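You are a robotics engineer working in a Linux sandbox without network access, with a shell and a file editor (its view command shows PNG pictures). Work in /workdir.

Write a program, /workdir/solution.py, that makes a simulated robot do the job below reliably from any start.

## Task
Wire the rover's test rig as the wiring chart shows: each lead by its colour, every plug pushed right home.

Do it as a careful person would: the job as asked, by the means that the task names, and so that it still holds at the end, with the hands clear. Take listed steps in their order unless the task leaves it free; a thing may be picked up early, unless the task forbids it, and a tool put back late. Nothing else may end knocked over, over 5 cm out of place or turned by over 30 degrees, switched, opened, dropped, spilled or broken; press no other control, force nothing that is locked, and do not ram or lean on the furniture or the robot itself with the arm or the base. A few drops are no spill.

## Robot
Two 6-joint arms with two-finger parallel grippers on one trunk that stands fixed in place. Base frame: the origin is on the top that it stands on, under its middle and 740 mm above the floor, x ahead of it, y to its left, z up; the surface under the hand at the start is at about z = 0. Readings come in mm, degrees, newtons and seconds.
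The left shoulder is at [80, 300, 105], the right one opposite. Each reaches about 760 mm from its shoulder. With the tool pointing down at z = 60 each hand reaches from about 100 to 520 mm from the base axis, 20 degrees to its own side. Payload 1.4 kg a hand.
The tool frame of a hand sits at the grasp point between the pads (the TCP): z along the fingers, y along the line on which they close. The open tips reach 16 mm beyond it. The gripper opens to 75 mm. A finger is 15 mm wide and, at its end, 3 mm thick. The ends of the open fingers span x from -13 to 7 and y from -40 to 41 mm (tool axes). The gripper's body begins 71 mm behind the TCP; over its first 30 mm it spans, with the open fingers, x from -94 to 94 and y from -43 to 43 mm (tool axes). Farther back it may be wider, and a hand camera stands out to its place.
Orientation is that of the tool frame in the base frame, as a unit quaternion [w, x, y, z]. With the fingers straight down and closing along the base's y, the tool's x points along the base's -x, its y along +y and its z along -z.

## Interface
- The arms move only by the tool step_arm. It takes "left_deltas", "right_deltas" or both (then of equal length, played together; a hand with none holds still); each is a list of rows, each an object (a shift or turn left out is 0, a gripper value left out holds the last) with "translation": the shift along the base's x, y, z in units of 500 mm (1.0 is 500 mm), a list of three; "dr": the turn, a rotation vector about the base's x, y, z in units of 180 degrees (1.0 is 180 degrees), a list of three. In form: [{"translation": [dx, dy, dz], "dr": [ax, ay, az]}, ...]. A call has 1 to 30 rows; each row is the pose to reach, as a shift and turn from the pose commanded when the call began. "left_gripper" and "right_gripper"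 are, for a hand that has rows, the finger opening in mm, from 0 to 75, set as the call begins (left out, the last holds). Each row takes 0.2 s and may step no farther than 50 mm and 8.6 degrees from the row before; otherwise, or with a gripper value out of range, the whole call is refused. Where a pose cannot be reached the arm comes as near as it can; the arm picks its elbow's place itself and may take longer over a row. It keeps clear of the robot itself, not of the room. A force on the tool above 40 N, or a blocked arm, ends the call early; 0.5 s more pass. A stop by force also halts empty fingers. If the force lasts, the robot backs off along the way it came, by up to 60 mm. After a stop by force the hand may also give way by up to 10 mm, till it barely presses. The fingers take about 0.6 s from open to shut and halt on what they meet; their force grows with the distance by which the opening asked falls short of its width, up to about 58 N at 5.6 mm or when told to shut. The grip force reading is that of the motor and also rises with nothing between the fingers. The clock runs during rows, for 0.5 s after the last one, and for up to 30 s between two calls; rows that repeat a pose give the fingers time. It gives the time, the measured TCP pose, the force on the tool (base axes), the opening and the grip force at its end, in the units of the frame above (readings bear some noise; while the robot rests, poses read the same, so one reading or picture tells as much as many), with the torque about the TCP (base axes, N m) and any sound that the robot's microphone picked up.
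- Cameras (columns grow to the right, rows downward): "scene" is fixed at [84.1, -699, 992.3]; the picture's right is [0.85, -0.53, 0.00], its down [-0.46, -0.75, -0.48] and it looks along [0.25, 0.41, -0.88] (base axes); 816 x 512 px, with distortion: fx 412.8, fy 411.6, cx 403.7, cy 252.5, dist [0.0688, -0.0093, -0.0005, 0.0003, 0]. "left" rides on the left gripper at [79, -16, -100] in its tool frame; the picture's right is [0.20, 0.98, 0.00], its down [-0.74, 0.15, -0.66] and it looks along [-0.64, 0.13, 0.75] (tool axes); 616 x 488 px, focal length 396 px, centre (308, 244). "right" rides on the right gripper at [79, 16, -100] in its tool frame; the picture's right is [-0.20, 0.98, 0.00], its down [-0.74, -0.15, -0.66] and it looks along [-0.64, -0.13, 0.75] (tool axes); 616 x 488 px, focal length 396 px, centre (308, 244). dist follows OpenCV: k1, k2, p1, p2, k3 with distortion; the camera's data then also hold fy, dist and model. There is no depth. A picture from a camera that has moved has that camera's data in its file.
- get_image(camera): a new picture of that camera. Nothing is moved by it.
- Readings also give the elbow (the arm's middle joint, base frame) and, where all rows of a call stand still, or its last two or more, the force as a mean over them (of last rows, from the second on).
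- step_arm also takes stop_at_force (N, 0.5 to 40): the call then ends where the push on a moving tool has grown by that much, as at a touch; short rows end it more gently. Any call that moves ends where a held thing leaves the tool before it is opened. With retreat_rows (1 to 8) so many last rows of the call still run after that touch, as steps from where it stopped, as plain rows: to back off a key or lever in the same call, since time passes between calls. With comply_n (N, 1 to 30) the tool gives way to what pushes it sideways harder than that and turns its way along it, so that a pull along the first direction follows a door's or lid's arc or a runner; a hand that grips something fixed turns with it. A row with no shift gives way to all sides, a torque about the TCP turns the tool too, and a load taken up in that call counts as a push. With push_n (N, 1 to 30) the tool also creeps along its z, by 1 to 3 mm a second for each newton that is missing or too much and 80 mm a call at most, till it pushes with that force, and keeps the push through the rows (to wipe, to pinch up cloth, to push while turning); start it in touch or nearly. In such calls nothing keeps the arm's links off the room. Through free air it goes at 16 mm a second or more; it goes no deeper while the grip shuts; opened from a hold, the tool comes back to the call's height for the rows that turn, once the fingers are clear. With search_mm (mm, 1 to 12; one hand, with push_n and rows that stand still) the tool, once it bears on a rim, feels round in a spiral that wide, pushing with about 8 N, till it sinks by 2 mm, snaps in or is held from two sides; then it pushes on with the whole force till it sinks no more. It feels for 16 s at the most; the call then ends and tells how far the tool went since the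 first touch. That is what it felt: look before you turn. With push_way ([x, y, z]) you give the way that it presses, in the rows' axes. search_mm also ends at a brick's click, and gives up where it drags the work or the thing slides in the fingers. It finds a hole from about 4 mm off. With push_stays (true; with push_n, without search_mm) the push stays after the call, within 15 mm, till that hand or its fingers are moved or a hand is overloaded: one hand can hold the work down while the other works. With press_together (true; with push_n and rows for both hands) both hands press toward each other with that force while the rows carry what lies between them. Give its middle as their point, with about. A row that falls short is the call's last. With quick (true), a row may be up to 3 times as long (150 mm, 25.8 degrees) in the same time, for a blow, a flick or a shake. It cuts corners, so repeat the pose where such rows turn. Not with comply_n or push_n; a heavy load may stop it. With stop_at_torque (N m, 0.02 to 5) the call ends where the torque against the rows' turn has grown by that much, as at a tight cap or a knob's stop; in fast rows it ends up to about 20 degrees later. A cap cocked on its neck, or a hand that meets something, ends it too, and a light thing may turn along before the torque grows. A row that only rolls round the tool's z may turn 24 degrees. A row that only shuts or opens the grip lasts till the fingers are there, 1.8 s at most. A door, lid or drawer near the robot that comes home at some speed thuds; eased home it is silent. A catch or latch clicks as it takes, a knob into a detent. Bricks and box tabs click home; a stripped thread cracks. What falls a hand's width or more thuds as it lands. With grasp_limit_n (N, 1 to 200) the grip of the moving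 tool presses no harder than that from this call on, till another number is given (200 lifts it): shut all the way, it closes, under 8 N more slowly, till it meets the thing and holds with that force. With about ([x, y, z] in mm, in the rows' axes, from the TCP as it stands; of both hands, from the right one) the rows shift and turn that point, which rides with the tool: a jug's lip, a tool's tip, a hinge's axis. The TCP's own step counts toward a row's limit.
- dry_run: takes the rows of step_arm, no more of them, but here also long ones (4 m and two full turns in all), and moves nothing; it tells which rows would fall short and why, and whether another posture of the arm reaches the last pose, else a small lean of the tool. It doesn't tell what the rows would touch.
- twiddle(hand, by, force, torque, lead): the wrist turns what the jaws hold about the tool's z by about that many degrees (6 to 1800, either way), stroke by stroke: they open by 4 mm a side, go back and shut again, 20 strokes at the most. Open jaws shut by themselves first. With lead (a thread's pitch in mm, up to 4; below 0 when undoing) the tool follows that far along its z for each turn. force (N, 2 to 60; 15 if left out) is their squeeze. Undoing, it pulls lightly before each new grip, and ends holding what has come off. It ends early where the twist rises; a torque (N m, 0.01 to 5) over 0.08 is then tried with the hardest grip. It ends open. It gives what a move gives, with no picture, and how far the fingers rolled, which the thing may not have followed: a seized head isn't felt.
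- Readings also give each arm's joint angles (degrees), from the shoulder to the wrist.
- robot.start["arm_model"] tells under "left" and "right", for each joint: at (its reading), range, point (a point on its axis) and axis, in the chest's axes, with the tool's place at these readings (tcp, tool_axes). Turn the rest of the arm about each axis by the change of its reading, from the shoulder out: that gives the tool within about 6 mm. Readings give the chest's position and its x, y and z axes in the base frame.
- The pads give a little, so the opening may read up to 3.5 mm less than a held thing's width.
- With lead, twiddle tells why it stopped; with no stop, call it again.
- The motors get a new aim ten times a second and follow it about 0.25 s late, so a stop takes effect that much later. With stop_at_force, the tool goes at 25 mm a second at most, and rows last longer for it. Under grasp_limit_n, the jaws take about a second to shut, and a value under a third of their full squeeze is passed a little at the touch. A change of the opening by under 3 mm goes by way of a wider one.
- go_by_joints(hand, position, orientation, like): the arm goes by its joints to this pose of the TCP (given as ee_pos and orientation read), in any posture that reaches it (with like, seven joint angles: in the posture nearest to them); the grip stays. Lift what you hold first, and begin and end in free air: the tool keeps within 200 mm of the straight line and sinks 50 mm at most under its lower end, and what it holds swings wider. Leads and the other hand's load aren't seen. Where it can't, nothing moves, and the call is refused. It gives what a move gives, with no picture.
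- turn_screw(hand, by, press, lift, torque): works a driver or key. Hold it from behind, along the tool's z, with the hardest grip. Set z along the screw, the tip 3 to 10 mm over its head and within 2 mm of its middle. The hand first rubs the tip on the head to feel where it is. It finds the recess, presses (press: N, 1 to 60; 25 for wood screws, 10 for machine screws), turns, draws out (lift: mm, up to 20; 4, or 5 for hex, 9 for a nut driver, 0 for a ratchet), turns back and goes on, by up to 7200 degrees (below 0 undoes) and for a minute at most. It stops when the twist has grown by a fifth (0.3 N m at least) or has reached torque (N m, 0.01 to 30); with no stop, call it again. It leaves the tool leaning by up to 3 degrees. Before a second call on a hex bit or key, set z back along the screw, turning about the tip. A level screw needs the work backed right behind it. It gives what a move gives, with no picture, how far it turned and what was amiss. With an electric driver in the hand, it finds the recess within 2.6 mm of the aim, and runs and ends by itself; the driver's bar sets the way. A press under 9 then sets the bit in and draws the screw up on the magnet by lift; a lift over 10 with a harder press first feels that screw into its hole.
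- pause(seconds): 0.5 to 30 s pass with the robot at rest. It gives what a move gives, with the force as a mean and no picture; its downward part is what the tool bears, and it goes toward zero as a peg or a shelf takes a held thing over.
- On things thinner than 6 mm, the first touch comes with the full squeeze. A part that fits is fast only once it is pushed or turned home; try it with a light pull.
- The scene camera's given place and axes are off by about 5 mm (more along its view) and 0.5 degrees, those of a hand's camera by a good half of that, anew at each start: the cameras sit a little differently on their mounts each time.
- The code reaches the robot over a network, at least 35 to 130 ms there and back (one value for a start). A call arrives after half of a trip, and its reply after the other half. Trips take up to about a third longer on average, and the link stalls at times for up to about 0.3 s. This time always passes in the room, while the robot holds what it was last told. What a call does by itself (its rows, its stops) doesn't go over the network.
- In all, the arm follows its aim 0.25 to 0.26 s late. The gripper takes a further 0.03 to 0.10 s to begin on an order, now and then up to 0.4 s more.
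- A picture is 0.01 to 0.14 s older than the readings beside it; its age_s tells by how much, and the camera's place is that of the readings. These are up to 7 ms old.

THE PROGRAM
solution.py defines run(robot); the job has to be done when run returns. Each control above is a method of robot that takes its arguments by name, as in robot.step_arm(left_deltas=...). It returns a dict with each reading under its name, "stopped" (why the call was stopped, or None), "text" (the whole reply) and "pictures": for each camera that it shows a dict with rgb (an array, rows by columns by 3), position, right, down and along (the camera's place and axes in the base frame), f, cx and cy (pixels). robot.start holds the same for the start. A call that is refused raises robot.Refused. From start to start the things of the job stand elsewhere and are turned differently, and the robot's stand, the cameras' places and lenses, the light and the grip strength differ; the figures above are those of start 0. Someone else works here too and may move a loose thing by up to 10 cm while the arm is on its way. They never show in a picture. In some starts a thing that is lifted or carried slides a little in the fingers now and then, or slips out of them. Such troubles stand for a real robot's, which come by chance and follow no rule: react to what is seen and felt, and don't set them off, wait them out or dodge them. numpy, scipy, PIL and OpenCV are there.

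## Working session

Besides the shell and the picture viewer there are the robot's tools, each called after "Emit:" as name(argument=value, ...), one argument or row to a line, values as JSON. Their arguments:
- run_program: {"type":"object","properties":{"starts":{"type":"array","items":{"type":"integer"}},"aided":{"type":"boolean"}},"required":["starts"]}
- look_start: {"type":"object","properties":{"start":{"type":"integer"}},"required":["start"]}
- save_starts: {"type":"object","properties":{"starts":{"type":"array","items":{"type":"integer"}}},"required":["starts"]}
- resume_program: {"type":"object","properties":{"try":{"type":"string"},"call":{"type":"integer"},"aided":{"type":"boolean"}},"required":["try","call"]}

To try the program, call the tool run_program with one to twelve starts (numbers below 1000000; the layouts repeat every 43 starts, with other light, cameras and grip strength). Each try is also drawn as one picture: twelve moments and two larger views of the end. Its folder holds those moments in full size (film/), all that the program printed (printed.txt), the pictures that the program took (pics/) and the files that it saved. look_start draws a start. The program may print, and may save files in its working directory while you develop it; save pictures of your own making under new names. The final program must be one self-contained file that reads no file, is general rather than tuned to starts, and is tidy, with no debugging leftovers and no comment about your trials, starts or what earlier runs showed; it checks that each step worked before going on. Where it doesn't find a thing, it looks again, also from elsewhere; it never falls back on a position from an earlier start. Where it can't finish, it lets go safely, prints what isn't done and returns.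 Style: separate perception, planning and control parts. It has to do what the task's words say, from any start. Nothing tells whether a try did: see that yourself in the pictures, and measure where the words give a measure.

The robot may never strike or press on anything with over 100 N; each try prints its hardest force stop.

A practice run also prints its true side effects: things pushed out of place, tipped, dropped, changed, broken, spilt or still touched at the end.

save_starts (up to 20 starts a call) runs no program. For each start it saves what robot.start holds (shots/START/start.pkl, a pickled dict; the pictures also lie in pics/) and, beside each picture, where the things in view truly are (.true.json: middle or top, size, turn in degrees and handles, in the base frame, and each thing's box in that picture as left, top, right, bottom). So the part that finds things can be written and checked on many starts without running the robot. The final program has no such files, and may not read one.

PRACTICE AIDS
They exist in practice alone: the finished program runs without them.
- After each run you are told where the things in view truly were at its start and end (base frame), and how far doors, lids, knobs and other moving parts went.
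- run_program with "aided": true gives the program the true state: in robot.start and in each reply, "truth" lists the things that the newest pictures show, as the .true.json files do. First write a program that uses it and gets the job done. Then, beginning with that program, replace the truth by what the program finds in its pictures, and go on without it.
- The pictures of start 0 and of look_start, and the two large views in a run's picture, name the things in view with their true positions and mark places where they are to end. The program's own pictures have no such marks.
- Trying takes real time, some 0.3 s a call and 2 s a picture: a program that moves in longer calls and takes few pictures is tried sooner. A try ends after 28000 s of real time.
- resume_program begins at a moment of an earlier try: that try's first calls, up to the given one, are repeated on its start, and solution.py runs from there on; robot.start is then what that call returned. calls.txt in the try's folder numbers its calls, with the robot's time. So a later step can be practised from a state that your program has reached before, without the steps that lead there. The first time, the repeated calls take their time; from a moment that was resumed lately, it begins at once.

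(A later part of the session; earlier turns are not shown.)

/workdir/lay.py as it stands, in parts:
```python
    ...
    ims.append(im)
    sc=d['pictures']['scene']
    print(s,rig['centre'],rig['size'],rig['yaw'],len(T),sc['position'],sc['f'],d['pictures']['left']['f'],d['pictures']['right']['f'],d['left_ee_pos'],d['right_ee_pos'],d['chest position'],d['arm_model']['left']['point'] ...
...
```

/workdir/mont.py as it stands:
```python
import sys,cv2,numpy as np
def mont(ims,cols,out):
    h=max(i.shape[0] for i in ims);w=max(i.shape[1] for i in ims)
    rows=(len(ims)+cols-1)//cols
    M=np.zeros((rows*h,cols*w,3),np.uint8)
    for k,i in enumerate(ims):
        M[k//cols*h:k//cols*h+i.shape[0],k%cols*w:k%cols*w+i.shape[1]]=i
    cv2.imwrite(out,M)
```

```bash
cd /workdir; python3 -c "
import json
for t in json.load(open('shots/1/pics/000_scene.true.json'))['things']: print(t)"
sed -i "s/^    sc=d\['pictures'\]\['scene'\]/    sc=d['pictures']['scene']; rig=rig or dict(centre=None,size=None,yaw=None)/" lay.py; python3 lay.py
```

```text
{'name': 'yellow patch lead', 'centre': [280.0, 660.0, 4.0], 'corners': [[152.0, 676.0, 6.0], [410.0, 652.0, 6.0], [410.0, 652.0, 6.0], [152.0, 676.0, 6.0]], 'top_z': 6.0, 'box': [190, 146, 283, 196]}
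{'name': 'yellow jack plug', 'centre': [129.0, 680.0, 6.0], 'size': [12.0, 12.0, 50.0], 'yaw': -101.0, 'tilt': 90, 'foot_top_z': [-3.0, 15.0], 'box': [169, 194, 191, 205]}
{'name': 'yellow jack plug', 'centre': [432.0, 648.0, 6.0], 'size': [12.0, 12.0, 50.0], 'yaw': -101.0, 'tilt': 90, 'foot_top_z': [-3.0, 15.0], 'box': [283, 139, 301, 148]}
{'name': 'red patch lead', 'centre': [410.0, -141.0, 3.0], 'corners': [[281.0, -152.0, 6.0], [281.0, -152.0, 6.0], [540.0, -132.0, 6.0], [540.0, -132.0, 6.0]], 'top_z': 6.0, 'box': [504, 295, 576, 388]}
{'name': 'red jack plug', 'centre': [258.0, -153.0, 6.0], 'size': [12.0, 12.0, 50.0], 'yaw': -86.0, 'tilt': 90, 'foot_top_z': [-1.0, 13.0], 'box': [489, 387, 506, 409]}
{'name': 'red jack plug', 'centre': [563.0, -130.0, 6.0], 'size': [12.0, 12.0, 50.0], 'yaw': -86.0, 'tilt': 90, 'foot_top_z': [-1.0, 13.0], 'box': [573, 280, 587, 297]}
{'name': 'white patch lead', 'centre': [305.0, 664.0, 3.0], 'corners': [[187.0, 718.0, 6.0], [420.0, 606.0, 6.0], [420.0, 606.0, 6.0], [187.0, 718.0, 6.0]], 'top_z': 6.0, 'box': [223, 153, 298, 172]}
{'name': 'white jack plug', 'centre': [165.0, 724.0, 6.0], 'size': [12.0, 12.0, 50.0], 'yaw': -105.0, 'tilt': 90, 'foot_top_z': [-1.0, 13.0], 'box': [173, 180, 184, 187]}
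{'name': 'white jack plug', 'centre': [442.0, 598.0, 6.0], 'size': [12.0, 12.0, 50.0], 'yaw': -110.0, 'tilt': 90, 'foot_top_z': [-1.0, 13.0], 'box': [298, 147, 316, 155]}
{'name': 'green patch lead', 'centre': [483.0, -250.0, 3.0], 'corners': [[356.0, -280.0, 6.0], [356.0, -280.0, 6.0], [609.0, -218.0, 6.0], [609.0, -218.0, 6.0]], 'top_z': 6.0}
{'name': 'green jack plug', 'centre': [631.0, -213.0, 6.0], 'size': [12.0, 12.0, 50.0], 'yaw': -76.0, 'tilt': 90, 'foot_top_z': [-1.0, 13.0], 'box': [631, 283, 640, 295]}
{'name': 'blue patch lead', 'centre': [466.0, 541.0, 3.0], 'corners': [[341.0, 578.0, 6.0], [591.0, 506.0, 6.0], [591.0, 506.0, 6.0], [341.0, 578.0, 6.0]], 'top_z': 6.0, 'box': [281, 139, 375, 175]}
{'name': 'blue jack plug', 'centre': [319.0, 585.0, 6.0], 'size': [12.0, 12.0, 50.0], 'yaw': -106.0, 'tilt': 90, 'foot_top_z': [-1.0, 13.0], 'box': [261, 173, 281, 182]}
{'name': 'blue jack plug', 'centre': [613.0, 499.0, 6.0], 'size': [12.0, 12.0, 50.0], 'yaw': -106.0, 'tilt': 90, 'foot_top_z': [-1.0, 13.0], 'box': [374, 133, 391, 141]}
0 [316.0, -171.0, 22.0] [340.0, 200.0, 43.0] -71.0 16 [  84.1 -699.   992.3] 412.8 396.5 396.5 [398.5, 293.8, 113.0] [199.0, -520.6, 121.9] [-0.0, 0.2, 104.9] [60.0, 300.0, -40.9]
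1 None None None 14 [-124.3 -307.6  931. ] 540.1 396.5 396.5 [187.4, 631.2, 106.6] [398.8, -294.4, 121.1] [-0.0, 0.1, 105.0] [60.0, 300.0, -40.9]
2 [328.0, -199.0, 22.0] [340.0, 200.0, 43.0] -100.0 16 [-382.4 -958.4 1065.3] 688.3 396.5 396.5 [398.3, 293.9, 112.0] [398.3, -293.3, 121.1] [0.2, -0.1, 105.0] [60.0, 300.0, -40.9]
3 [316.0, -122.0, 22.0] [340.0, 200.0, 43.0] -99.0 15 [ -393.5 -1708.   1580.6] 688.3 396.5 396.5 [398.4, 292.9, 119.3] [225.9, -502.9, 125.9] [-0.0, 0.0, 105.0] [60.0, 300.0, -40.9]
4 [312.0, -210.0, 22.0] [340.0, 200.0, 43.0] -78.0 16 [ -270.1 -1041.3   455.1] 672.2 396.5 396.5 [398.3, 293.3, 113.1] [398.7, -294.3, 121.8] [-0.0, -0.1, 104.9] [60.0, 300.0, -40.9]
5 [360.0, -236.0, 22.0] [340.0, 200.0, 43.0] -84.0 16 [ -435.7 -1298.6  1291.1] 688.3 396.5 396.5 [396.5, 294.2, 106.8] [194.6, -522.4, 121.8] [0.1, 0.0, 105.0] [60.0, 300.0, -40.9]
6 None None None 14 [ -262.6 -1032.3  1244.6] 688.3 396.5 396.5 [186.4, 629.2, 107.9] [397.9, -294.2, 122.3] [0.2, 0.1, 104.9] [60.0, 300.0, -40.9]
7 [308.0, -226.0, 22.0] [340.0, 200.0, 43.0] -79.0 15 [ -263.4 -1383.9  1306.3] 688.3 396.5 396.5 [398.2, 293.6, 112.5] [193.4, -522.4, 122.0] [-0.2, 0.0, 105.2] [60.0, 300.0, -40.9]
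8 [301.0, 211.0, 22.0] [340.0, 200.0, 43.0] -78.0 15 [-309.5 -563.8  340.8] 688.3 396.5 396.5 [186.3, 626.7, 98.3] [397.6, -294.3, 121.0] [0.1, -0.0, 105.1] [60.0, 300.0, -40.9]
{'name': 'wiring chart', 'centre': [604.0, -183.0, 133.0], 'size': [420.0, 193.0, 265.0], 'yaw': -89.0, 'tilt': 0, 'foot_top_z': [0.0, 265.0], 'box': [214, 154, 616, 488]}
9 [331.0, -187.0, 22.0] [340.0, 200.0, 43.0] -110.0 16 [ -451.6 -1186.8   601.4] 688.3 396.5 396.5 [398.4, 293.5, 118.7] [398.3, -293.6, 127.8] [-0.1, 0.0, 105.2] [60.0, 300.0, -40.9]
{'name': 'wiring chart', 'centre': [573.0, -173.0, 133.0], 'size': [420.0, 193.0, 265.0], 'yaw': -99.0, 'tilt': 0, 'foot_top_z': [0.0, 265.0], 'box': [208, 163, 616, 488]}
10 [321.0, -187.0, 22.0] [340.0, 200.0, 43.0] -88.0 16 [-300.2 -921.4  405.8] 655.9 396.5 396.5 [398.2, 293.1, 112.6] [398.6, -293.3, 121.1] [0.0, -0.0, 105.0] [60.0, 300.0, -40.9]
{'name': 'wiring chart', 'centre': [576.0, -235.0, 133.0], 'size': [420.0, 193.0, 265.0], 'yaw': -83.0, 'tilt': 0, 'foot_top_z': [0.0, 265.0], 'box': [118, 148, 616, 488]}
11 [304.0, -181.0, 22.0] [340.0, 200.0, 43.0] -80.0 14 [    8.  -1096.5   405.6] 688.3 396.5 396.5 [398.8, 293.2, 113.5] [398.7, -293.4, 121.4] [-0.0, -0.0, 105.0] [60.0, 300.0, -40.9]
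12 [339.0, -196.0, 22.0] [340.0, 200.0, 43.0] -96.0 16 [  -4.8 -203.5 1146.3] 628.7 396.5 396.5 [398.8, 293.6, 112.9] [197.3, -520.3, 121.7] [-0.0, 0.0, 105.1] [60.0, 300.0, -40.9]
{'name': 'wiring chart', 'centre': [605.0, -244.0, 133.0], 'size': [420.0, 193.0, 265.0], 'yaw': -91.0, 'tilt': 0, 'foot_top_z': [0.0, 265.0], 'box': [122, 193, 616, 488]}
13 [337.0, -192.0, 22.0] [340.0, 200.0, 43.0] -76.0 16 [-297.  -937.5  385.5] 628.6 396.5 396.5 [399.2, 293.2, 110.2] [399.2, -293.7, 127.1] [-0.2, -0.1, 105.0] [60.0, 300.0, -40.9]
14 [316.0, -199.0, 22.0] [340.0, 200.0, 43.0] -95.0 14 [ -543.  -1760.7  1502.4] 688.3 396.5 396.5 [398.4, 293.3, 118.5] [196.2, -520.9, 123.9] [-0.1, 0.0, 105.0] [60.0, 300.0, -40.9]
15 None None None 14 [ -932.2 -1225.8  1464.4] 688.3 396.5 396.5 [187.3, 629.1, 107.4] [398.3, -294.0, 122.0] [0.1, 0.2, 104.9] [60.0, 300.0, -40.9]
{'name': 'wiring chart', 'centre': [624.0, -223.0, 133.0], 'size': [420.0, 193.0, 265.0], 'yaw': -90.0, 'tilt': 0, 'foot_top_z': [0.0, 265.0], 'box': [217, 226, 616, 488]}
16 [325.0, -205.0, 22.0] [340.0, 200.0, 43.0] -102.0 14 [  -76.4 -1113.1   349.3] 647.7 396.5 396.5 [397.7, 293.6, 112.6] [398.3, -293.6, 121.3] [0.0, -0.2, 104.9] [60.0, 300.0, -40.9]
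17 None None None 12 [-264.  -819.2  882.2] 688.3 396.5 396.5 [188.0, 629.8, 108.9] [398.5, -293.6, 122.5] [-0.1, 0.0, 105.0] [60.0, 300.0, -40.9]
{'name': 'wiring chart', 'centre': [610.0, -181.0, 133.0], 'size': [420.0, 193.0, 265.0], 'yaw': -93.0, 'tilt': 0, 'foot_top_z': [0.0, 265.0], 'box': [217, 214, 616, 488]}
18 [347.0, -192.0, 22.0] [340.0, 200.0, 43.0] -89.0 16 [  -45.5 -1084.8   339.3] 688.3 396.5 396.5 [397.2, 293.2, 113.3] [398.5, -293.7, 122.0] [0.0, 0.1, 105.1] [60.0, 300.0, -40.9]
19 [315.0, -175.0, 22.0] [340.0, 200.0, 43.0] -107.0 16 [ -671.  -1544.5   711.6] 688.3 396.5 396.5 [399.0, 293.6, 113.2] [398.1, -294.2, 121.1] [0.1, -0.1, 104.8] [60.0, 300.0, -40.9]
20 [372.0, -185.0, 22.0] [340.0, 200.0, 43.0] -88.0 16 [ -452.3 -1194.9   718.9] 688.3 396.5 396.5 [397.9, 293.6, 114.7] [396.7, -293.0, 122.6] [-0.1, 0.1, 104.9] [60.0, 300.0, -40.9]
{'name': 'wiring chart', 'centre': [542.0, -194.0, 133.0], 'size': [420.0, 193.0, 265.0], 'yaw': -83.0, 'tilt': 0, 'foot_top_z': [0.0, 265.0], 'box': [159, 109, 616, 488]}
21 [262.0, -135.0, 22.0] [340.0, 200.0, 43.0] -74.0 16 [   25.8 -1056.6   443.8] 688.3 396.5 396.5 [398.4, 292.9, 109.2] [398.2, -293.6, 121.9] [-0.2, -0.0, 104.8] [60.0, 300.0, -40.9]
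22 [369.0, -174.0, 22.0] [340.0, 200.0, 43.0] -93.0 16 [  51.8 -146.5 1170.8] 620.8 396.5 396.5 [398.3, 294.0, 113.4] [199.7, -519.5, 121.8] [-0.0, -0.1, 105.1] [60.0, 300.0, -40.9]
{'name': 'wiring chart', 'centre': [605.0, -189.0, 133.0], 'size': [420.0, 193.0, 265.0], 'yaw': -93.0, 'tilt': 0, 'foot_top_z': [0.0, 265.0], 'box': [216, 214, 616, 488]}
23 [366.0, -206.0, 22.0] [340.0, 200.0, 43.0] -89.0 15 [  -46.2 -1096.7   350.3] 688.3 396.5 396.5 [396.9, 293.5, 111.8] [398.9, -293.8, 121.2] [0.0, 0.1, 105.2] [60.0, 300.0, -40.9]
24 [340.0, -196.0, 22.0] [340.0, 200.0, 43.0] -85.0 14 [ -513.2 -1863.7  1490.9] 688.3 396.5 396.5 [398.2, 293.5, 113.1] [197.6, -521.3, 121.9] [-0.1, 0.1, 104.9] [60.0, 300.0, -40.9]
{'name': 'wiring chart', 'centre': [580.0, -194.0, 133.0], 'size': [420.0, 193.0, 265.0], 'yaw': -93.0, 'tilt': 0, 'foot_top_z': [0.0, 265.0], 'box': [210, 169, 616, 488]}
25 [321.0, -230.0, 22.0] [340.0, 200.0, 43.0] -83.0 15 [  -90.6 -1112.8   398.6] 688.3 396.5 396.5 [397.5, 293.3, 113.4] [397.8, -293.9, 121.8] [-0.0, -0.0, 105.0] [60.0, 300.0, -40.9]
26 None None None 15 [-91.4  17.2 627.9] 356.3 396.5 396.5 [186.4, 630.9, 107.5] [398.1, -294.8, 121.3] [-0.1, -0.0, 105.1] [60.0, 300.0, -40.9]
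{'name': 'wiring chart', 'centre': [613.0, -233.0, 133.0], 'size': [420.0, 193.0, 265.0], 'yaw': -88.0, 'tilt': 0, 'foot_top_z': [0.0, 265.0], 'box': [206, 206, 616, 488]}
27 [364.0, -171.0, 22.0] [340.0, 200.0, 43.0] -82.0 16 [    9.9 -1065.    490.8] 674.9 396.5 396.5 [397.5, 292.8, 112.5] [398.0, -293.8, 121.3] [-0.1, -0.0, 105.3] [60.0, 300.0, -40.9]
28 [327.0, 216.0, 22.0] [340.0, 200.0, 43.0] -101.0 16 [-671.5 -917.7 1030.4] 688.3 396.5 396.5 [187.7, 630.0, 106.7] [397.8, -293.3, 121.6] [0.0, -0.0, 104.9] [60.0, 300.0, -40.9]
29 None None None 15 [ -44.9 -316.3  981.1] 453.1 396.5 396.5 [187.3, 630.5, 106.7] [398.5, -294.4, 121.8] [-0.1, 0.1, 104.9] [60.0, 300.0, -40.9]
{'name': 'wiring chart', 'centre': [611.0, -241.0, 133.0], 'size': [420.0, 193.0, 265.0], 'yaw': -88.0, 'tilt': 0, 'foot_top_z': [0.0, 265.0], 'box': [136, 220, 616, 488]}
30 [344.0, -224.0, 22.0] [340.0, 200.0, 43.0] -93.0 16 [ -203.  -1052.1   392.7] 688.3 396.5 396.5 [397.1, 292.9, 112.9] [398.8, -294.3, 121.3] [0.0, -0.0, 105.0] [60.0, 300.0, -40.9]
31 [325.0, -179.0, 22.0] [340.0, 200.0, 43.0] -92.0 16 [  12. -235. 1127.] 594.4 396.5 396.5 [397.2, 292.9, 110.9] [399.7, -293.7, 121.2] [-0.0, 0.1, 105.0] [60.0, 300.0, -40.9]
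32 [324.0, -191.0, 22.0] [340.0, 200.0, 43.0] -84.0 16 [-233.3  309.3  864.7] 550.9 396.5 396.5 [396.2, 293.5, 110.0] [197.5, -520.5, 121.8] [0.1, 0.1, 105.1] [60.0, 300.0, -40.9]
33 [314.0, -200.0, 22.0] [340.0, 200.0, 43.0] -88.0 16 [  30.6  -41.1 1136.7] 522.9 396.5 396.5 [397.5, 293.6, 116.4] [197.1, -522.0, 123.8] [0.0, -0.1, 105.0] [60.0, 300.0, -40.9]
34 [293.0, -171.0, 22.0] [340.0, 200.0, 43.0] -90.0 16 [-266.6 -888.2  502.2] 652.5 396.5 396.5 [398.2, 293.5, 115.2] [214.8, -511.0, 121.8] [-0.1, 0.0, 105.0] [60.0, 300.0, -40.9]
35 [341.0, -183.0, 22.0] [340.0, 200.0, 43.0] -105.0 16 [ -12.4 -246.  1099.5] 596.7 396.5 396.5 [398.1, 293.7, 111.9] [198.4, -519.9, 122.0] [-0.1, -0.1, 105.1] [60.0, 300.0, -40.9]
{'name': 'wiring chart', 'centre': [542.0, -199.0, 133.0], 'size': [420.0, 193.0, 265.0], 'yaw': -86.0, 'tilt': 0, 'foot_top_z': [0.0, 265.0], 'box': [140, 137, 616, 488]}
36 None None None 16 [  -7.5 -350.3 1171. ] 562.5 396.5 396.5 [397.5, 293.9, 112.5] [398.2, -293.8, 120.7] [-0.0, -0.0, 105.1] [60.0, 300.0, -40.9]
37 [298.0, -178.0, 22.0] [340.0, 200.0, 43.0] -65.0 16 [ -215.4 -1023.8   365.1] 668.2 396.5 396.5 [397.8, 293.4, 118.8] [399.4, -294.4, 126.0] [-0.0, 0.1, 104.9] [60.0, 300.0, -40.9]
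{'name': 'wiring chart', 'centre': [489.0, -163.0, 133.0], 'size': [420.0, 193.0, 265.0], 'yaw': -89.0, 'tilt': 0, 'foot_top_z': [0.0, 265.0], 'box': [6, 28, 616, 488]}
38 None None None 16 [ -56.6 -145.5 1139.6] 628.6 396.5 396.5 [398.5, 293.7, 119.1] [387.3, -219.2, 126.6] [0.1, -0.1, 105.0] [60.0, 300.0, -40.9]
{'name': 'wiring chart', 'centre': [596.0, -218.0, 133.0], 'size': [420.0, 193.0, 265.0], 'yaw': -90.0, 'tilt': 0, 'foot_top_z': [0.0, 265.0], 'box': [223, 207, 616, 488]}
39 [355.0, -195.0, 22.0] [340.0, 200.0, 43.0] -79.0 16 [ -249.8 -1258.2  1418. ] 688.3 396.5 396.5 [396.8, 293.2, 105.1] [397.4, -293.9, 120.5] [0.1, -0.1, 104.9] [60.0, 300.0, -40.9]
40 [336.0, -221.0, 22.0] [340.0, 200.0, 43.0] -85.0 16 [ -342.1 -1156.2  1446.8] 688.3 396.5 396.5 [397.6, 292.9, 106.5] [195.2, -522.1, 122.9] [-0.0, 0.1, 105.2] [60.0, 300.0, -40.9]
41 [332.0, -181.0, 22.0] [340.0, 200.0, 43.0] -85.0 16 [ -104.9 -1102.    325.7] 688.3 396.5 396.5 [397.3, 293.5, 114.5] [398.0, -294.0, 122.8] [-0.1, 0.0, 105.0] [60.0, 300.0, -40.9]
42 [318.0, -239.0, 22.0] [340.0, 200.0, 43.0] -80.0 16 [-92.6 -17.1 626.6] 412.3 396.5 396.5 [398.5, 293.8, 108.8] [192.9, -523.8, 122.1] [-0.1, 0.1, 104.8] [60.0, 300.0, -40.9]
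```

View /workdir/v/lay.png

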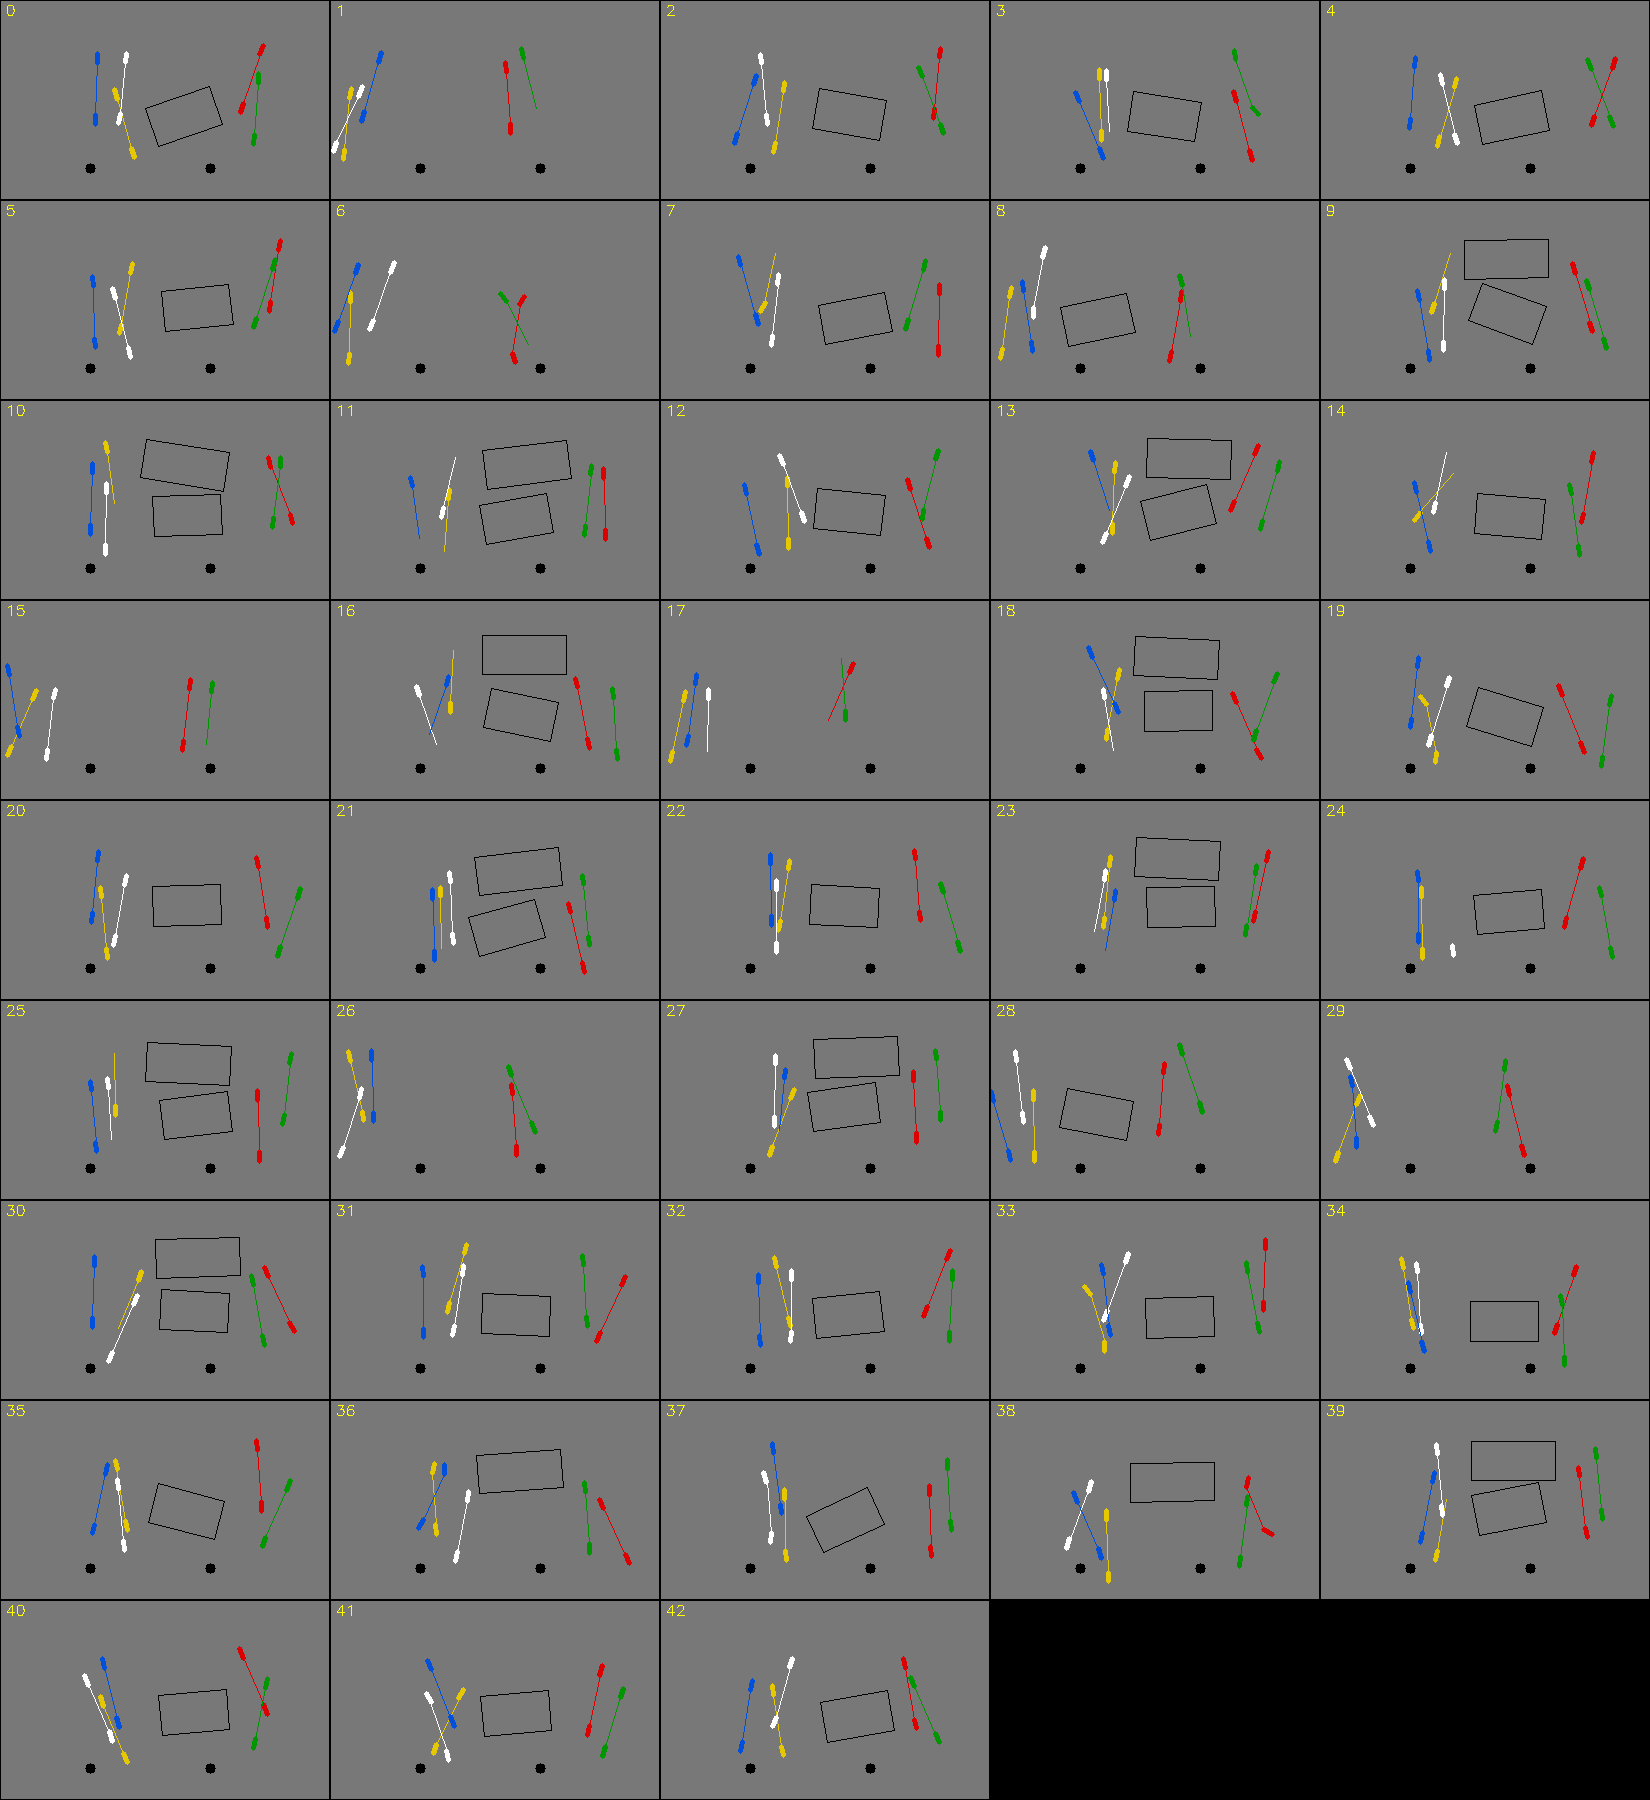

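```bash
cd /workdir; python3 -c "
from mont import *
def c(s,x,y,w,h,k): return cv2.resize(cv2.convertScaleAbs(cv2.imread(f'shots/{s}/pics/000_scene.png')[y:y+h,x:x+w],alpha=1.8),None,fx=k,fy=k,interpolation=cv2.INTER_CUBIC)
mont([c(8,600,100,216,260,2.5),c(4,310,50,216,260,2.5),c(16,340,0,216,260,2.5),c(12,20,60,216,260,2.5),c(13,320,20,216,260,2.5),c(17,520,200,216,260,2.5)],3,'v/g.png')
"
```

```text
(no output)
```

View /workdir/v/g.png

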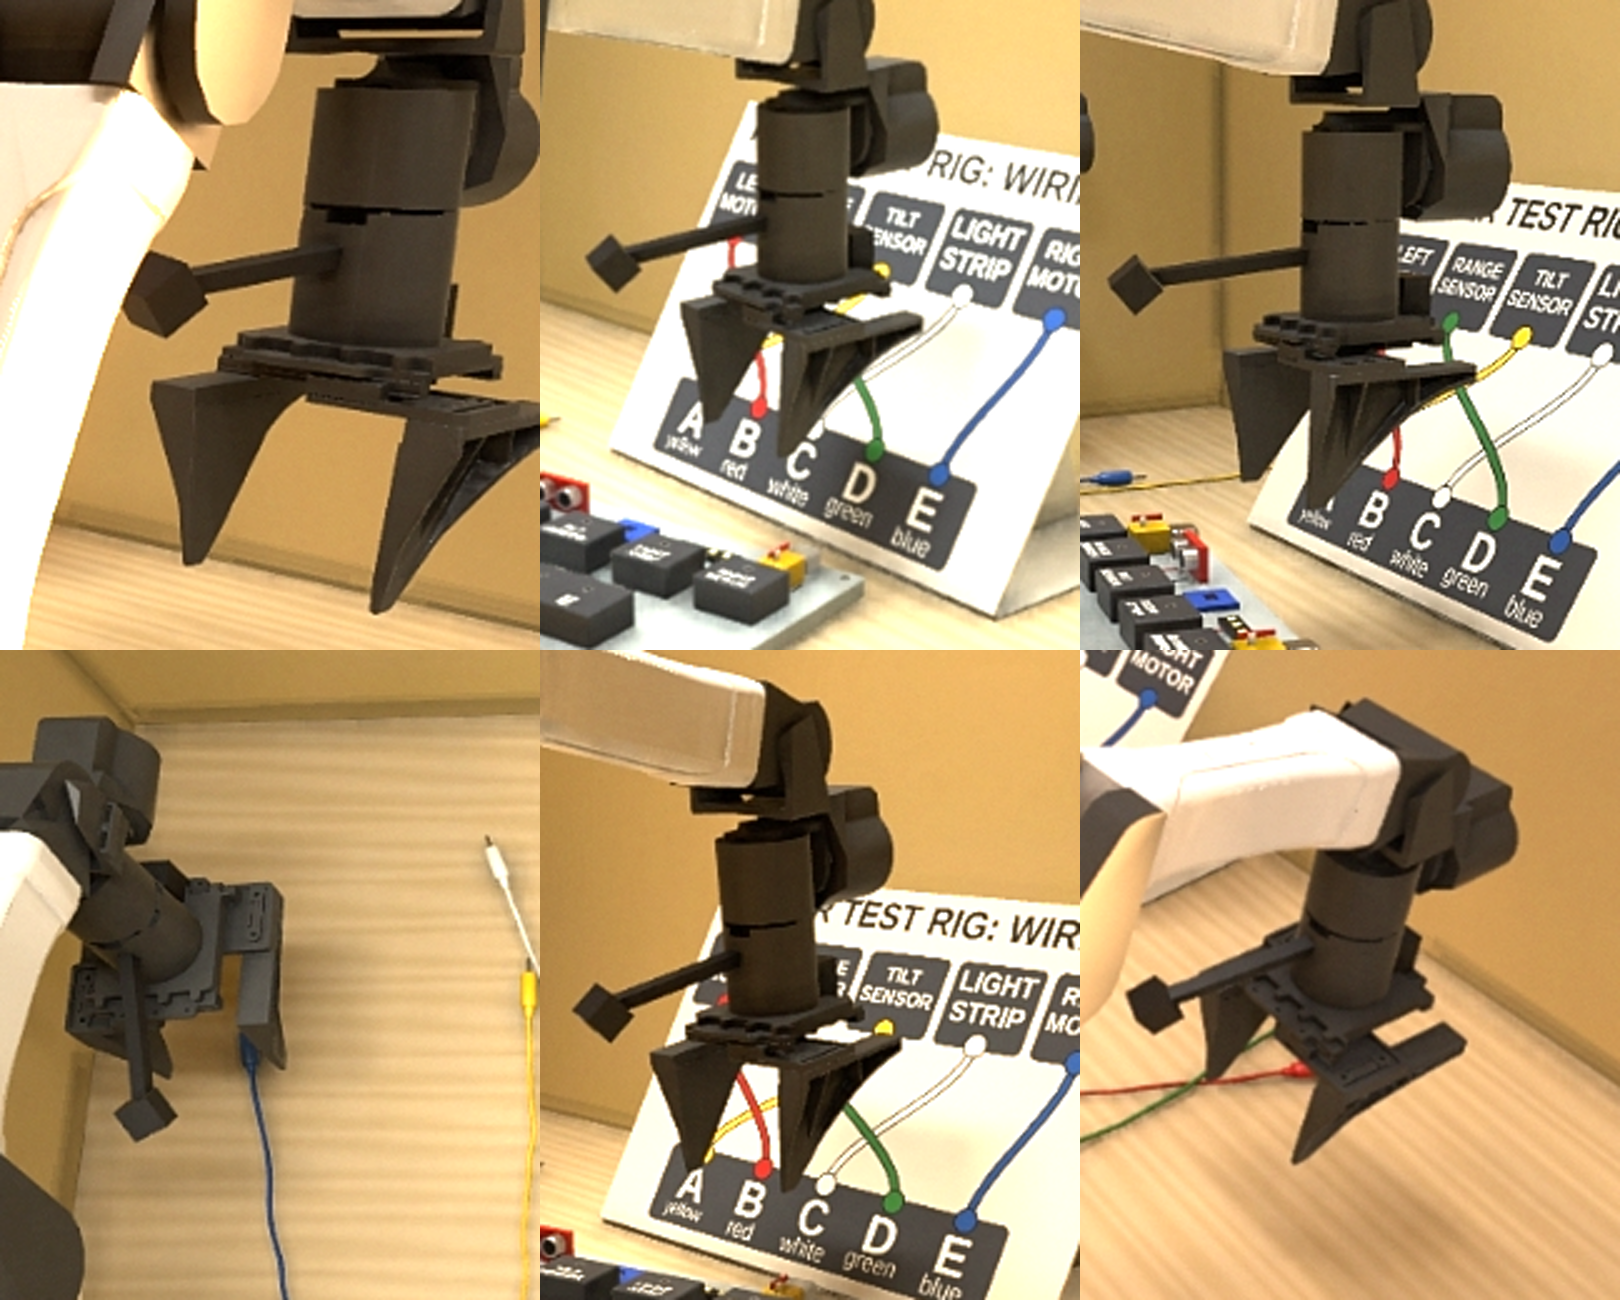

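View /workdir/v/sc36.png

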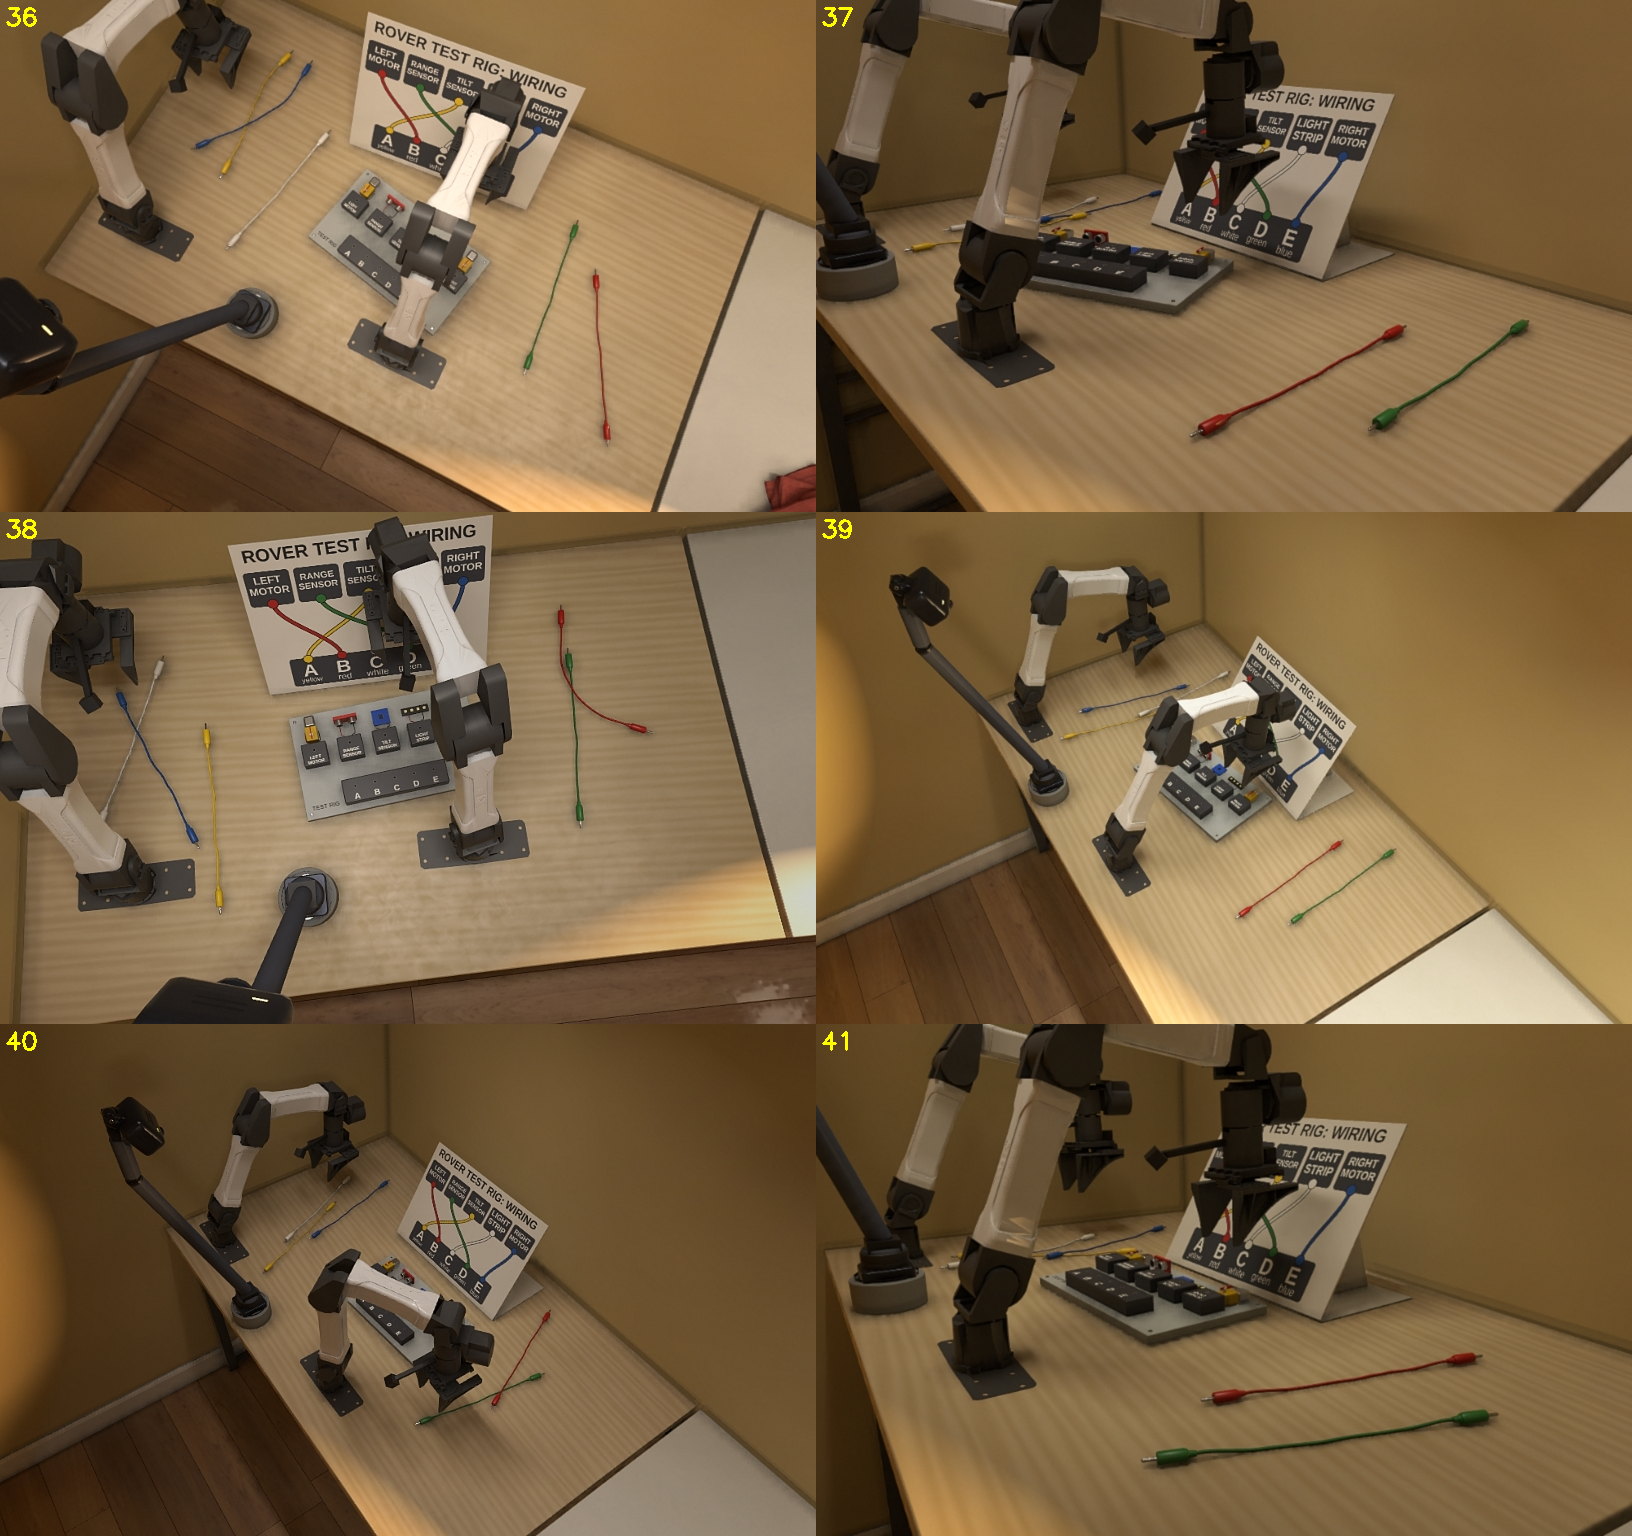

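```bash
cd /workdir; mkdir -p dev; cat > dev/base.py <<'E'
import numpy as np, cv2, pickle, time
from scipy.spatial.transform import Rotation as Rot
def unit(v):
    v=np.asarray(v,float); return v/np.linalg.norm(v)
def qmat(q): return Rot.from_quat([q[1],q[2],q[3],q[0]]).as_matrix()
def rv(v): return Rot.from_rotvec(v).as_matrix()
def rz(d): return rv([0,0,np.radians(d)])
def ry(d): return rv([0,np.radians(d),0])
def rx(d): return rv([np.radians(d),0,0])
DOWN=np.diag([-1.,1,-1])
def tool(yaw,tilt=0):
    "tilt>0: fingers point ahead (camera under)"
    return rz(yaw)@ry(-tilt)@DOWN
class Bot:
    def __init__(s,robot,tag='e'):
        s.r=robot; s.last=robot.start; s.n=0; s.tag=tag
    def pose(s,h): return np.array(s.last[h+'_ee_pos']),qmat(s.last[h+'_orientation'])
    def show(s,h,msg=''):
        L=s.last
        print(msg,'t',L['time'],h,L[h+'_ee_pos'],L[h+'_orientation'],'F',L[h+'_contact_force'],'T',L[h+'_ft_torque'],'w',L[h+'_gripper_width'],L[h+'_finger_force'],'q',L[h+'_joint angles'],'stop',L['stopped'],[ (k,L[k]) for k in L if 'sound' in k])
    def delta(s,h,dp,dr=(0,0,0),grip=None,step=35,dstep=7,hold=0,**kw):
        dp=np.array(dp,float);dr=np.array(dr,float)
        n=max(1,int(np.ceil(max(np.linalg.norm(dp)/step,np.degrees(np.linalg.norm(dr))/dstep))))
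        k=int(np.ceil(n/(30-hold))); m=int(np.ceil(n/k))
        for j in range(k):
            rows=[dict(translation=list(dp/k*(i+1)/m/500),dr=list(dr/k*(i+1)/m/np.pi)) for i in range(m)]
            rows+=[rows[-1]]*hold
            a={h+'_deltas':rows}
            if grip is not None: a[h+'_gripper']=grip
            s.last=s.r.step_arm(**a,**kw)
            if s.last['stopped']: break
        return s.last
    def go(s,h,p,R,fix=1,**kw):
        for i in range(fix+1):
            p0,R0=s.pose(h)
            s.delta(h,np.array(p)-p0,Rot.from_matrix(R@R0.T).as_rotvec(),**kw)
            if s.last['stopped']: break
        s.show(h,'go')
    def snap(s,*cams):
        for c in cams:
            r=s.r.get_image(camera=c)
            d={k:v for k,v in s.last.items() if k!='pictures'}; d['pic']=r['pictures'][c]; d['truth']=r.get('truth'); d['cam']=c
            pickle.dump(d,open(f'{s.tag}{s.n:02d}_{c}.pkl','wb'))
            cv2.imwrite(f'{s.tag}{s.n:02d}_{c}.png',d['pic']['rgb'][:,:,::-1])
        s.n+=1
E
cat > dev/e1.py <<'E'
def run(robot):
    import os
    print(os.getcwd(),os.listdir('.'),os.path.exists('/workdir/dev'),os.cpu_count())
    b=Bot(robot)
    print(robot.start.keys(), robot.start.get('truth'))
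    t=time.time()
    b.go('right',[200,-480,200],tool(0,0),fix=0)
    print(time.time()-t); print(b.last.keys(), b.last['text'], b.last['pictures'].keys())
    t=time.time()
    b.snap('scene')
    print(time.time()-t)
    b.go('right',[300,-196,170],tool(0,-25)); b.snap('right')
    b.go('right',[330,-196,100],tool(0,-25)); b.snap('right')
    b.go('right',[300,-196,100],tool(0,0),grip=0); b.snap('right')
    b.go('right',[290,-196,70],tool(0,0),grip=12); b.snap('right')
    b.go('right',[330,-260,90],tool(0,-20),grip=75); b.snap('right')
    b.go('right',[330,-130,90],tool(0,-20)); b.snap('right')
    b.go('right',[330,-196,140],tool(0,20)); b.snap('right')
    b.go('right',[290,-196,90],tool(0,40),grip=12); b.snap('right','scene')
    b.go('right',[300,-100,120],tool(0,0),grip=12)
    b.go('left',[300,200,120],tool(-90,35)); b.snap('left','scene')
    b.go('right',[300,-100,120],tool(90,0),grip=12); b.snap('left','scene')
    b.go('right',[300,-100,120],tool(90,0),grip=75); b.snap('left','scene')
E
cat dev/base.py dev/e1.py > solution.py
```

```text
(no output)
```

Emit:
run_program(
  starts=[12],
  aided=true,
)

```text
start 12: the program ran to its end; ended at 36 s after 41 calls; force stops 0; side effects: none; picture: runs/004_start12/film.png
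truly, at the start (base frame, mm): yellow patch lead middle [338.0, 108.0, 3.0]; yellow jack plug middle [184.0, 108.0, 6.0], turned -90.0 degrees; yellow jack plug middle [490.0, 112.0, 6.0], turned -88.0 degrees; red patch lead middle [331.0, -541.0, 3.0]; red jack plug middle [186.0, -589.0, 6.0], turned -72.0 degrees; red jack plug middle [477.0, -494.0, 6.0], turned -72.0 degrees; white patch lead middle [457.0, 88.0, 3.0]; white jack plug middle [314.0, 36.0, 6.0], turned -70.0 degrees; white jack plug middle [601.0, 142.0, 6.0], turned -70.0 degrees; green patch lead middle [478.0, -595.0, 3.0]; green jack plug middle [328.0, -564.0, 6.0], turned -96.0 degrees; green jack plug middle [625.0, -636.0, 6.0], turned -106.0 degrees; blue patch lead middle [301.0, 290.0, 3.0]; blue jack plug middle [151.0, 260.0, 6.0], turned -78.0 degrees; blue jack plug middle [451.0, 322.0, 6.0], turned -78.0 degrees; test rig middle [339.0, -196.0, 22.0], turned -96.0 degrees
truly, at the end (base frame, mm): yellow patch lead middle [338.0, 108.0, 3.0]; yellow jack plug middle [184.0, 108.0, 6.0], turned -90.0 degrees; yellow jack plug middle [490.0, 112.0, 6.0], turned -88.0 degrees; red patch lead middle [331.0, -541.0, 3.0]; red jack plug middle [186.0, -589.0, 6.0], turned -72.0 degrees; red jack plug middle [477.0, -494.0, 6.0], turned -72.0 degrees; white patch lead middle [457.0, 88.0, 3.0]; white jack plug middle [314.0, 36.0, 6.0], turned -70.0 degrees; white jack plug middle [601.0, 142.0, 6.0], turned -70.0 degrees; green patch lead middle [478.0, -595.0, 3.0]; green jack plug middle [328.0, -564.0, 6.0], turned -96.0 degrees; green jack plug middle [625.0, -636.0, 6.0], turned -106.0 degrees; blue patch lead middle [301.0, 290.0, 3.0]; blue jack plug middle [151.0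, 260.0, 6.0], turned -78.0 degrees; blue jack plug middle [451.0, 322.0, 6.0], turned -78.0 degrees; test rig middle [339.0, -196.0, 22.0], turned -96.0 degrees
t_elbow: [73.9, -313.3, 367.6]
right hand out of reach, approached as far as the arm can: row 3 (row 3: joint 4 at its end (1 is at the shoulder); short by 23.0 mm and 0.0 degrees)
right joints allow a turn about the tool's z of: [150.0, -40.0]
chest position: [-0.0, 0.0, 105.1]
chest axes: [[1.0, 0.0, 0.0], [0.0, 1.0, 0.0], [0.0, 0.0, 1.0]] dict_keys([])
1.208968162536621
go t 3.2 right [215.6, -461.6, 171.7] [-0.013, -0.003, 1.0, 0.001] F [3.6, -4.0, 3.4] T [0.03, -0.14, 0.1] w 75.0 0.1 q [-38.4, -1.5, 0.0, 95.7, 87.0, 90.9, -38.8] stop None []
go t 5.9 right [263.2, -333.6, 135.3] [-0.113, -0.003, 0.994, -0.006] F [-4.2, -1.3, -1.5] T [0.0, -0.06, 0.11] w 75.0 0.1 q [-6.3, 6.4, 0.0, 99.2, 87.3, 92.1, -6.5] stop None []
go t 8.6 right [303.6, -193.6, 101.9] [0.007, 0.007, 1.0, 0.003] F [0.5, -1.7, 3.3] T [-0.06, 0.1, 0.1] w 0.0 44.0 q [20.2, 6.9, 0.0, 102.4, 69.8, 90.0, 20.9] stop None []
go t 11.0 right [291.6, -194.0, 65.9] [-0.002, 0.005, 1.0, -0.001] F [4.1, 0.9, 1.5] T [0.01, 0.0, -0.03] w 12.2 0.0 q [20.9, 6.8, 0.0, 110.9, 62.5, 90.0, 21.5] stop None []
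go t 13.3 right [326.5, -262.5, 90.1] [-0.167, 0.002, 0.986, -0.004] F [-4.7, -1.0, -0.5] T [-0.11, -0.06, -0.04] w 74.7 0.0 q [6.1, 27.0, 0.0, 85.4, 86.8, 88.5, 6.0] stop None []
go t 15.4 right [326.4, -193.3, 87.8] [-0.164, -0.01, 0.986, 0.003] F [-8.8, -3.0, -2.2] T [-0.08, -0.13, 0.11] w 74.7 0.0 q [16.5, 29.6, 0.0, 81.8, 86.8, 84.5, 14.4] stop None []
go t 18.3 right [331.1, -195.8, 137.3] [0.174, 0.005, 0.985, -0.002] F [6.3, 0.7, 2.8] T [0.01, 0.15, 0.06] w 74.7 0.1 q [22.3, -4.3, 0.0, 105.7, 60.1, 97.7, 21.6] stop None []
go t 20.6 right [296.0, -194.5, 93.3] [0.36, 0.006, 0.933, 0.001] F [2.9, -0.2, 1.7] T [-0.04, 0.16, 0.13] w 11.3 0.2 q [33.8, -28.4, 0.0, 139.4, 32.0, 112.0, 27.1] stop None []
go t 24.1 right [299.2, -100.6, 120.8] [-0.004, 0.006, 1.0, -0.002] F [-7.2, -4.5, -4.4] T [-0.04, -0.11, 0.01] w 11.3 0.1 q [35.0, 16.7, 0.0, 86.4, 77.4, 90.0, 35.7] stop None []
go t 28.4 left [299.8, 200.0, 120.7] [0.216, 0.68, 0.667, -0.214] F [5.9, 1.5, 2.6] T [0.08, -0.05, 0.1] w 75.1 0.0 q [9.4, -8.2, 0.0, 114.4, 67.3, 55.1, -79.6] stop None []
go t 32.9 right [298.0, -98.4, 122.3] [-0.003, 0.716, -0.698, 0.0] F [5.2, 4.4, 2.8] T [0.03, 0.11, -0.08] w 11.3 0.0 q [46.0, 14.8, 0.0, 88.4, 76.5, 90.0, -45.4] stop None []
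go t 35.6 right [300.5, -99.2, 122.1] [-0.007, 0.713, -0.702, 0.001] F [0.4, 1.5, 1.5] T [0.06, 0.09, 0.08] w 74.6 0.0 q [45.6, 14.8, 0.0, 88.5, 76.0, 90.0, -45.3] stop None []
```

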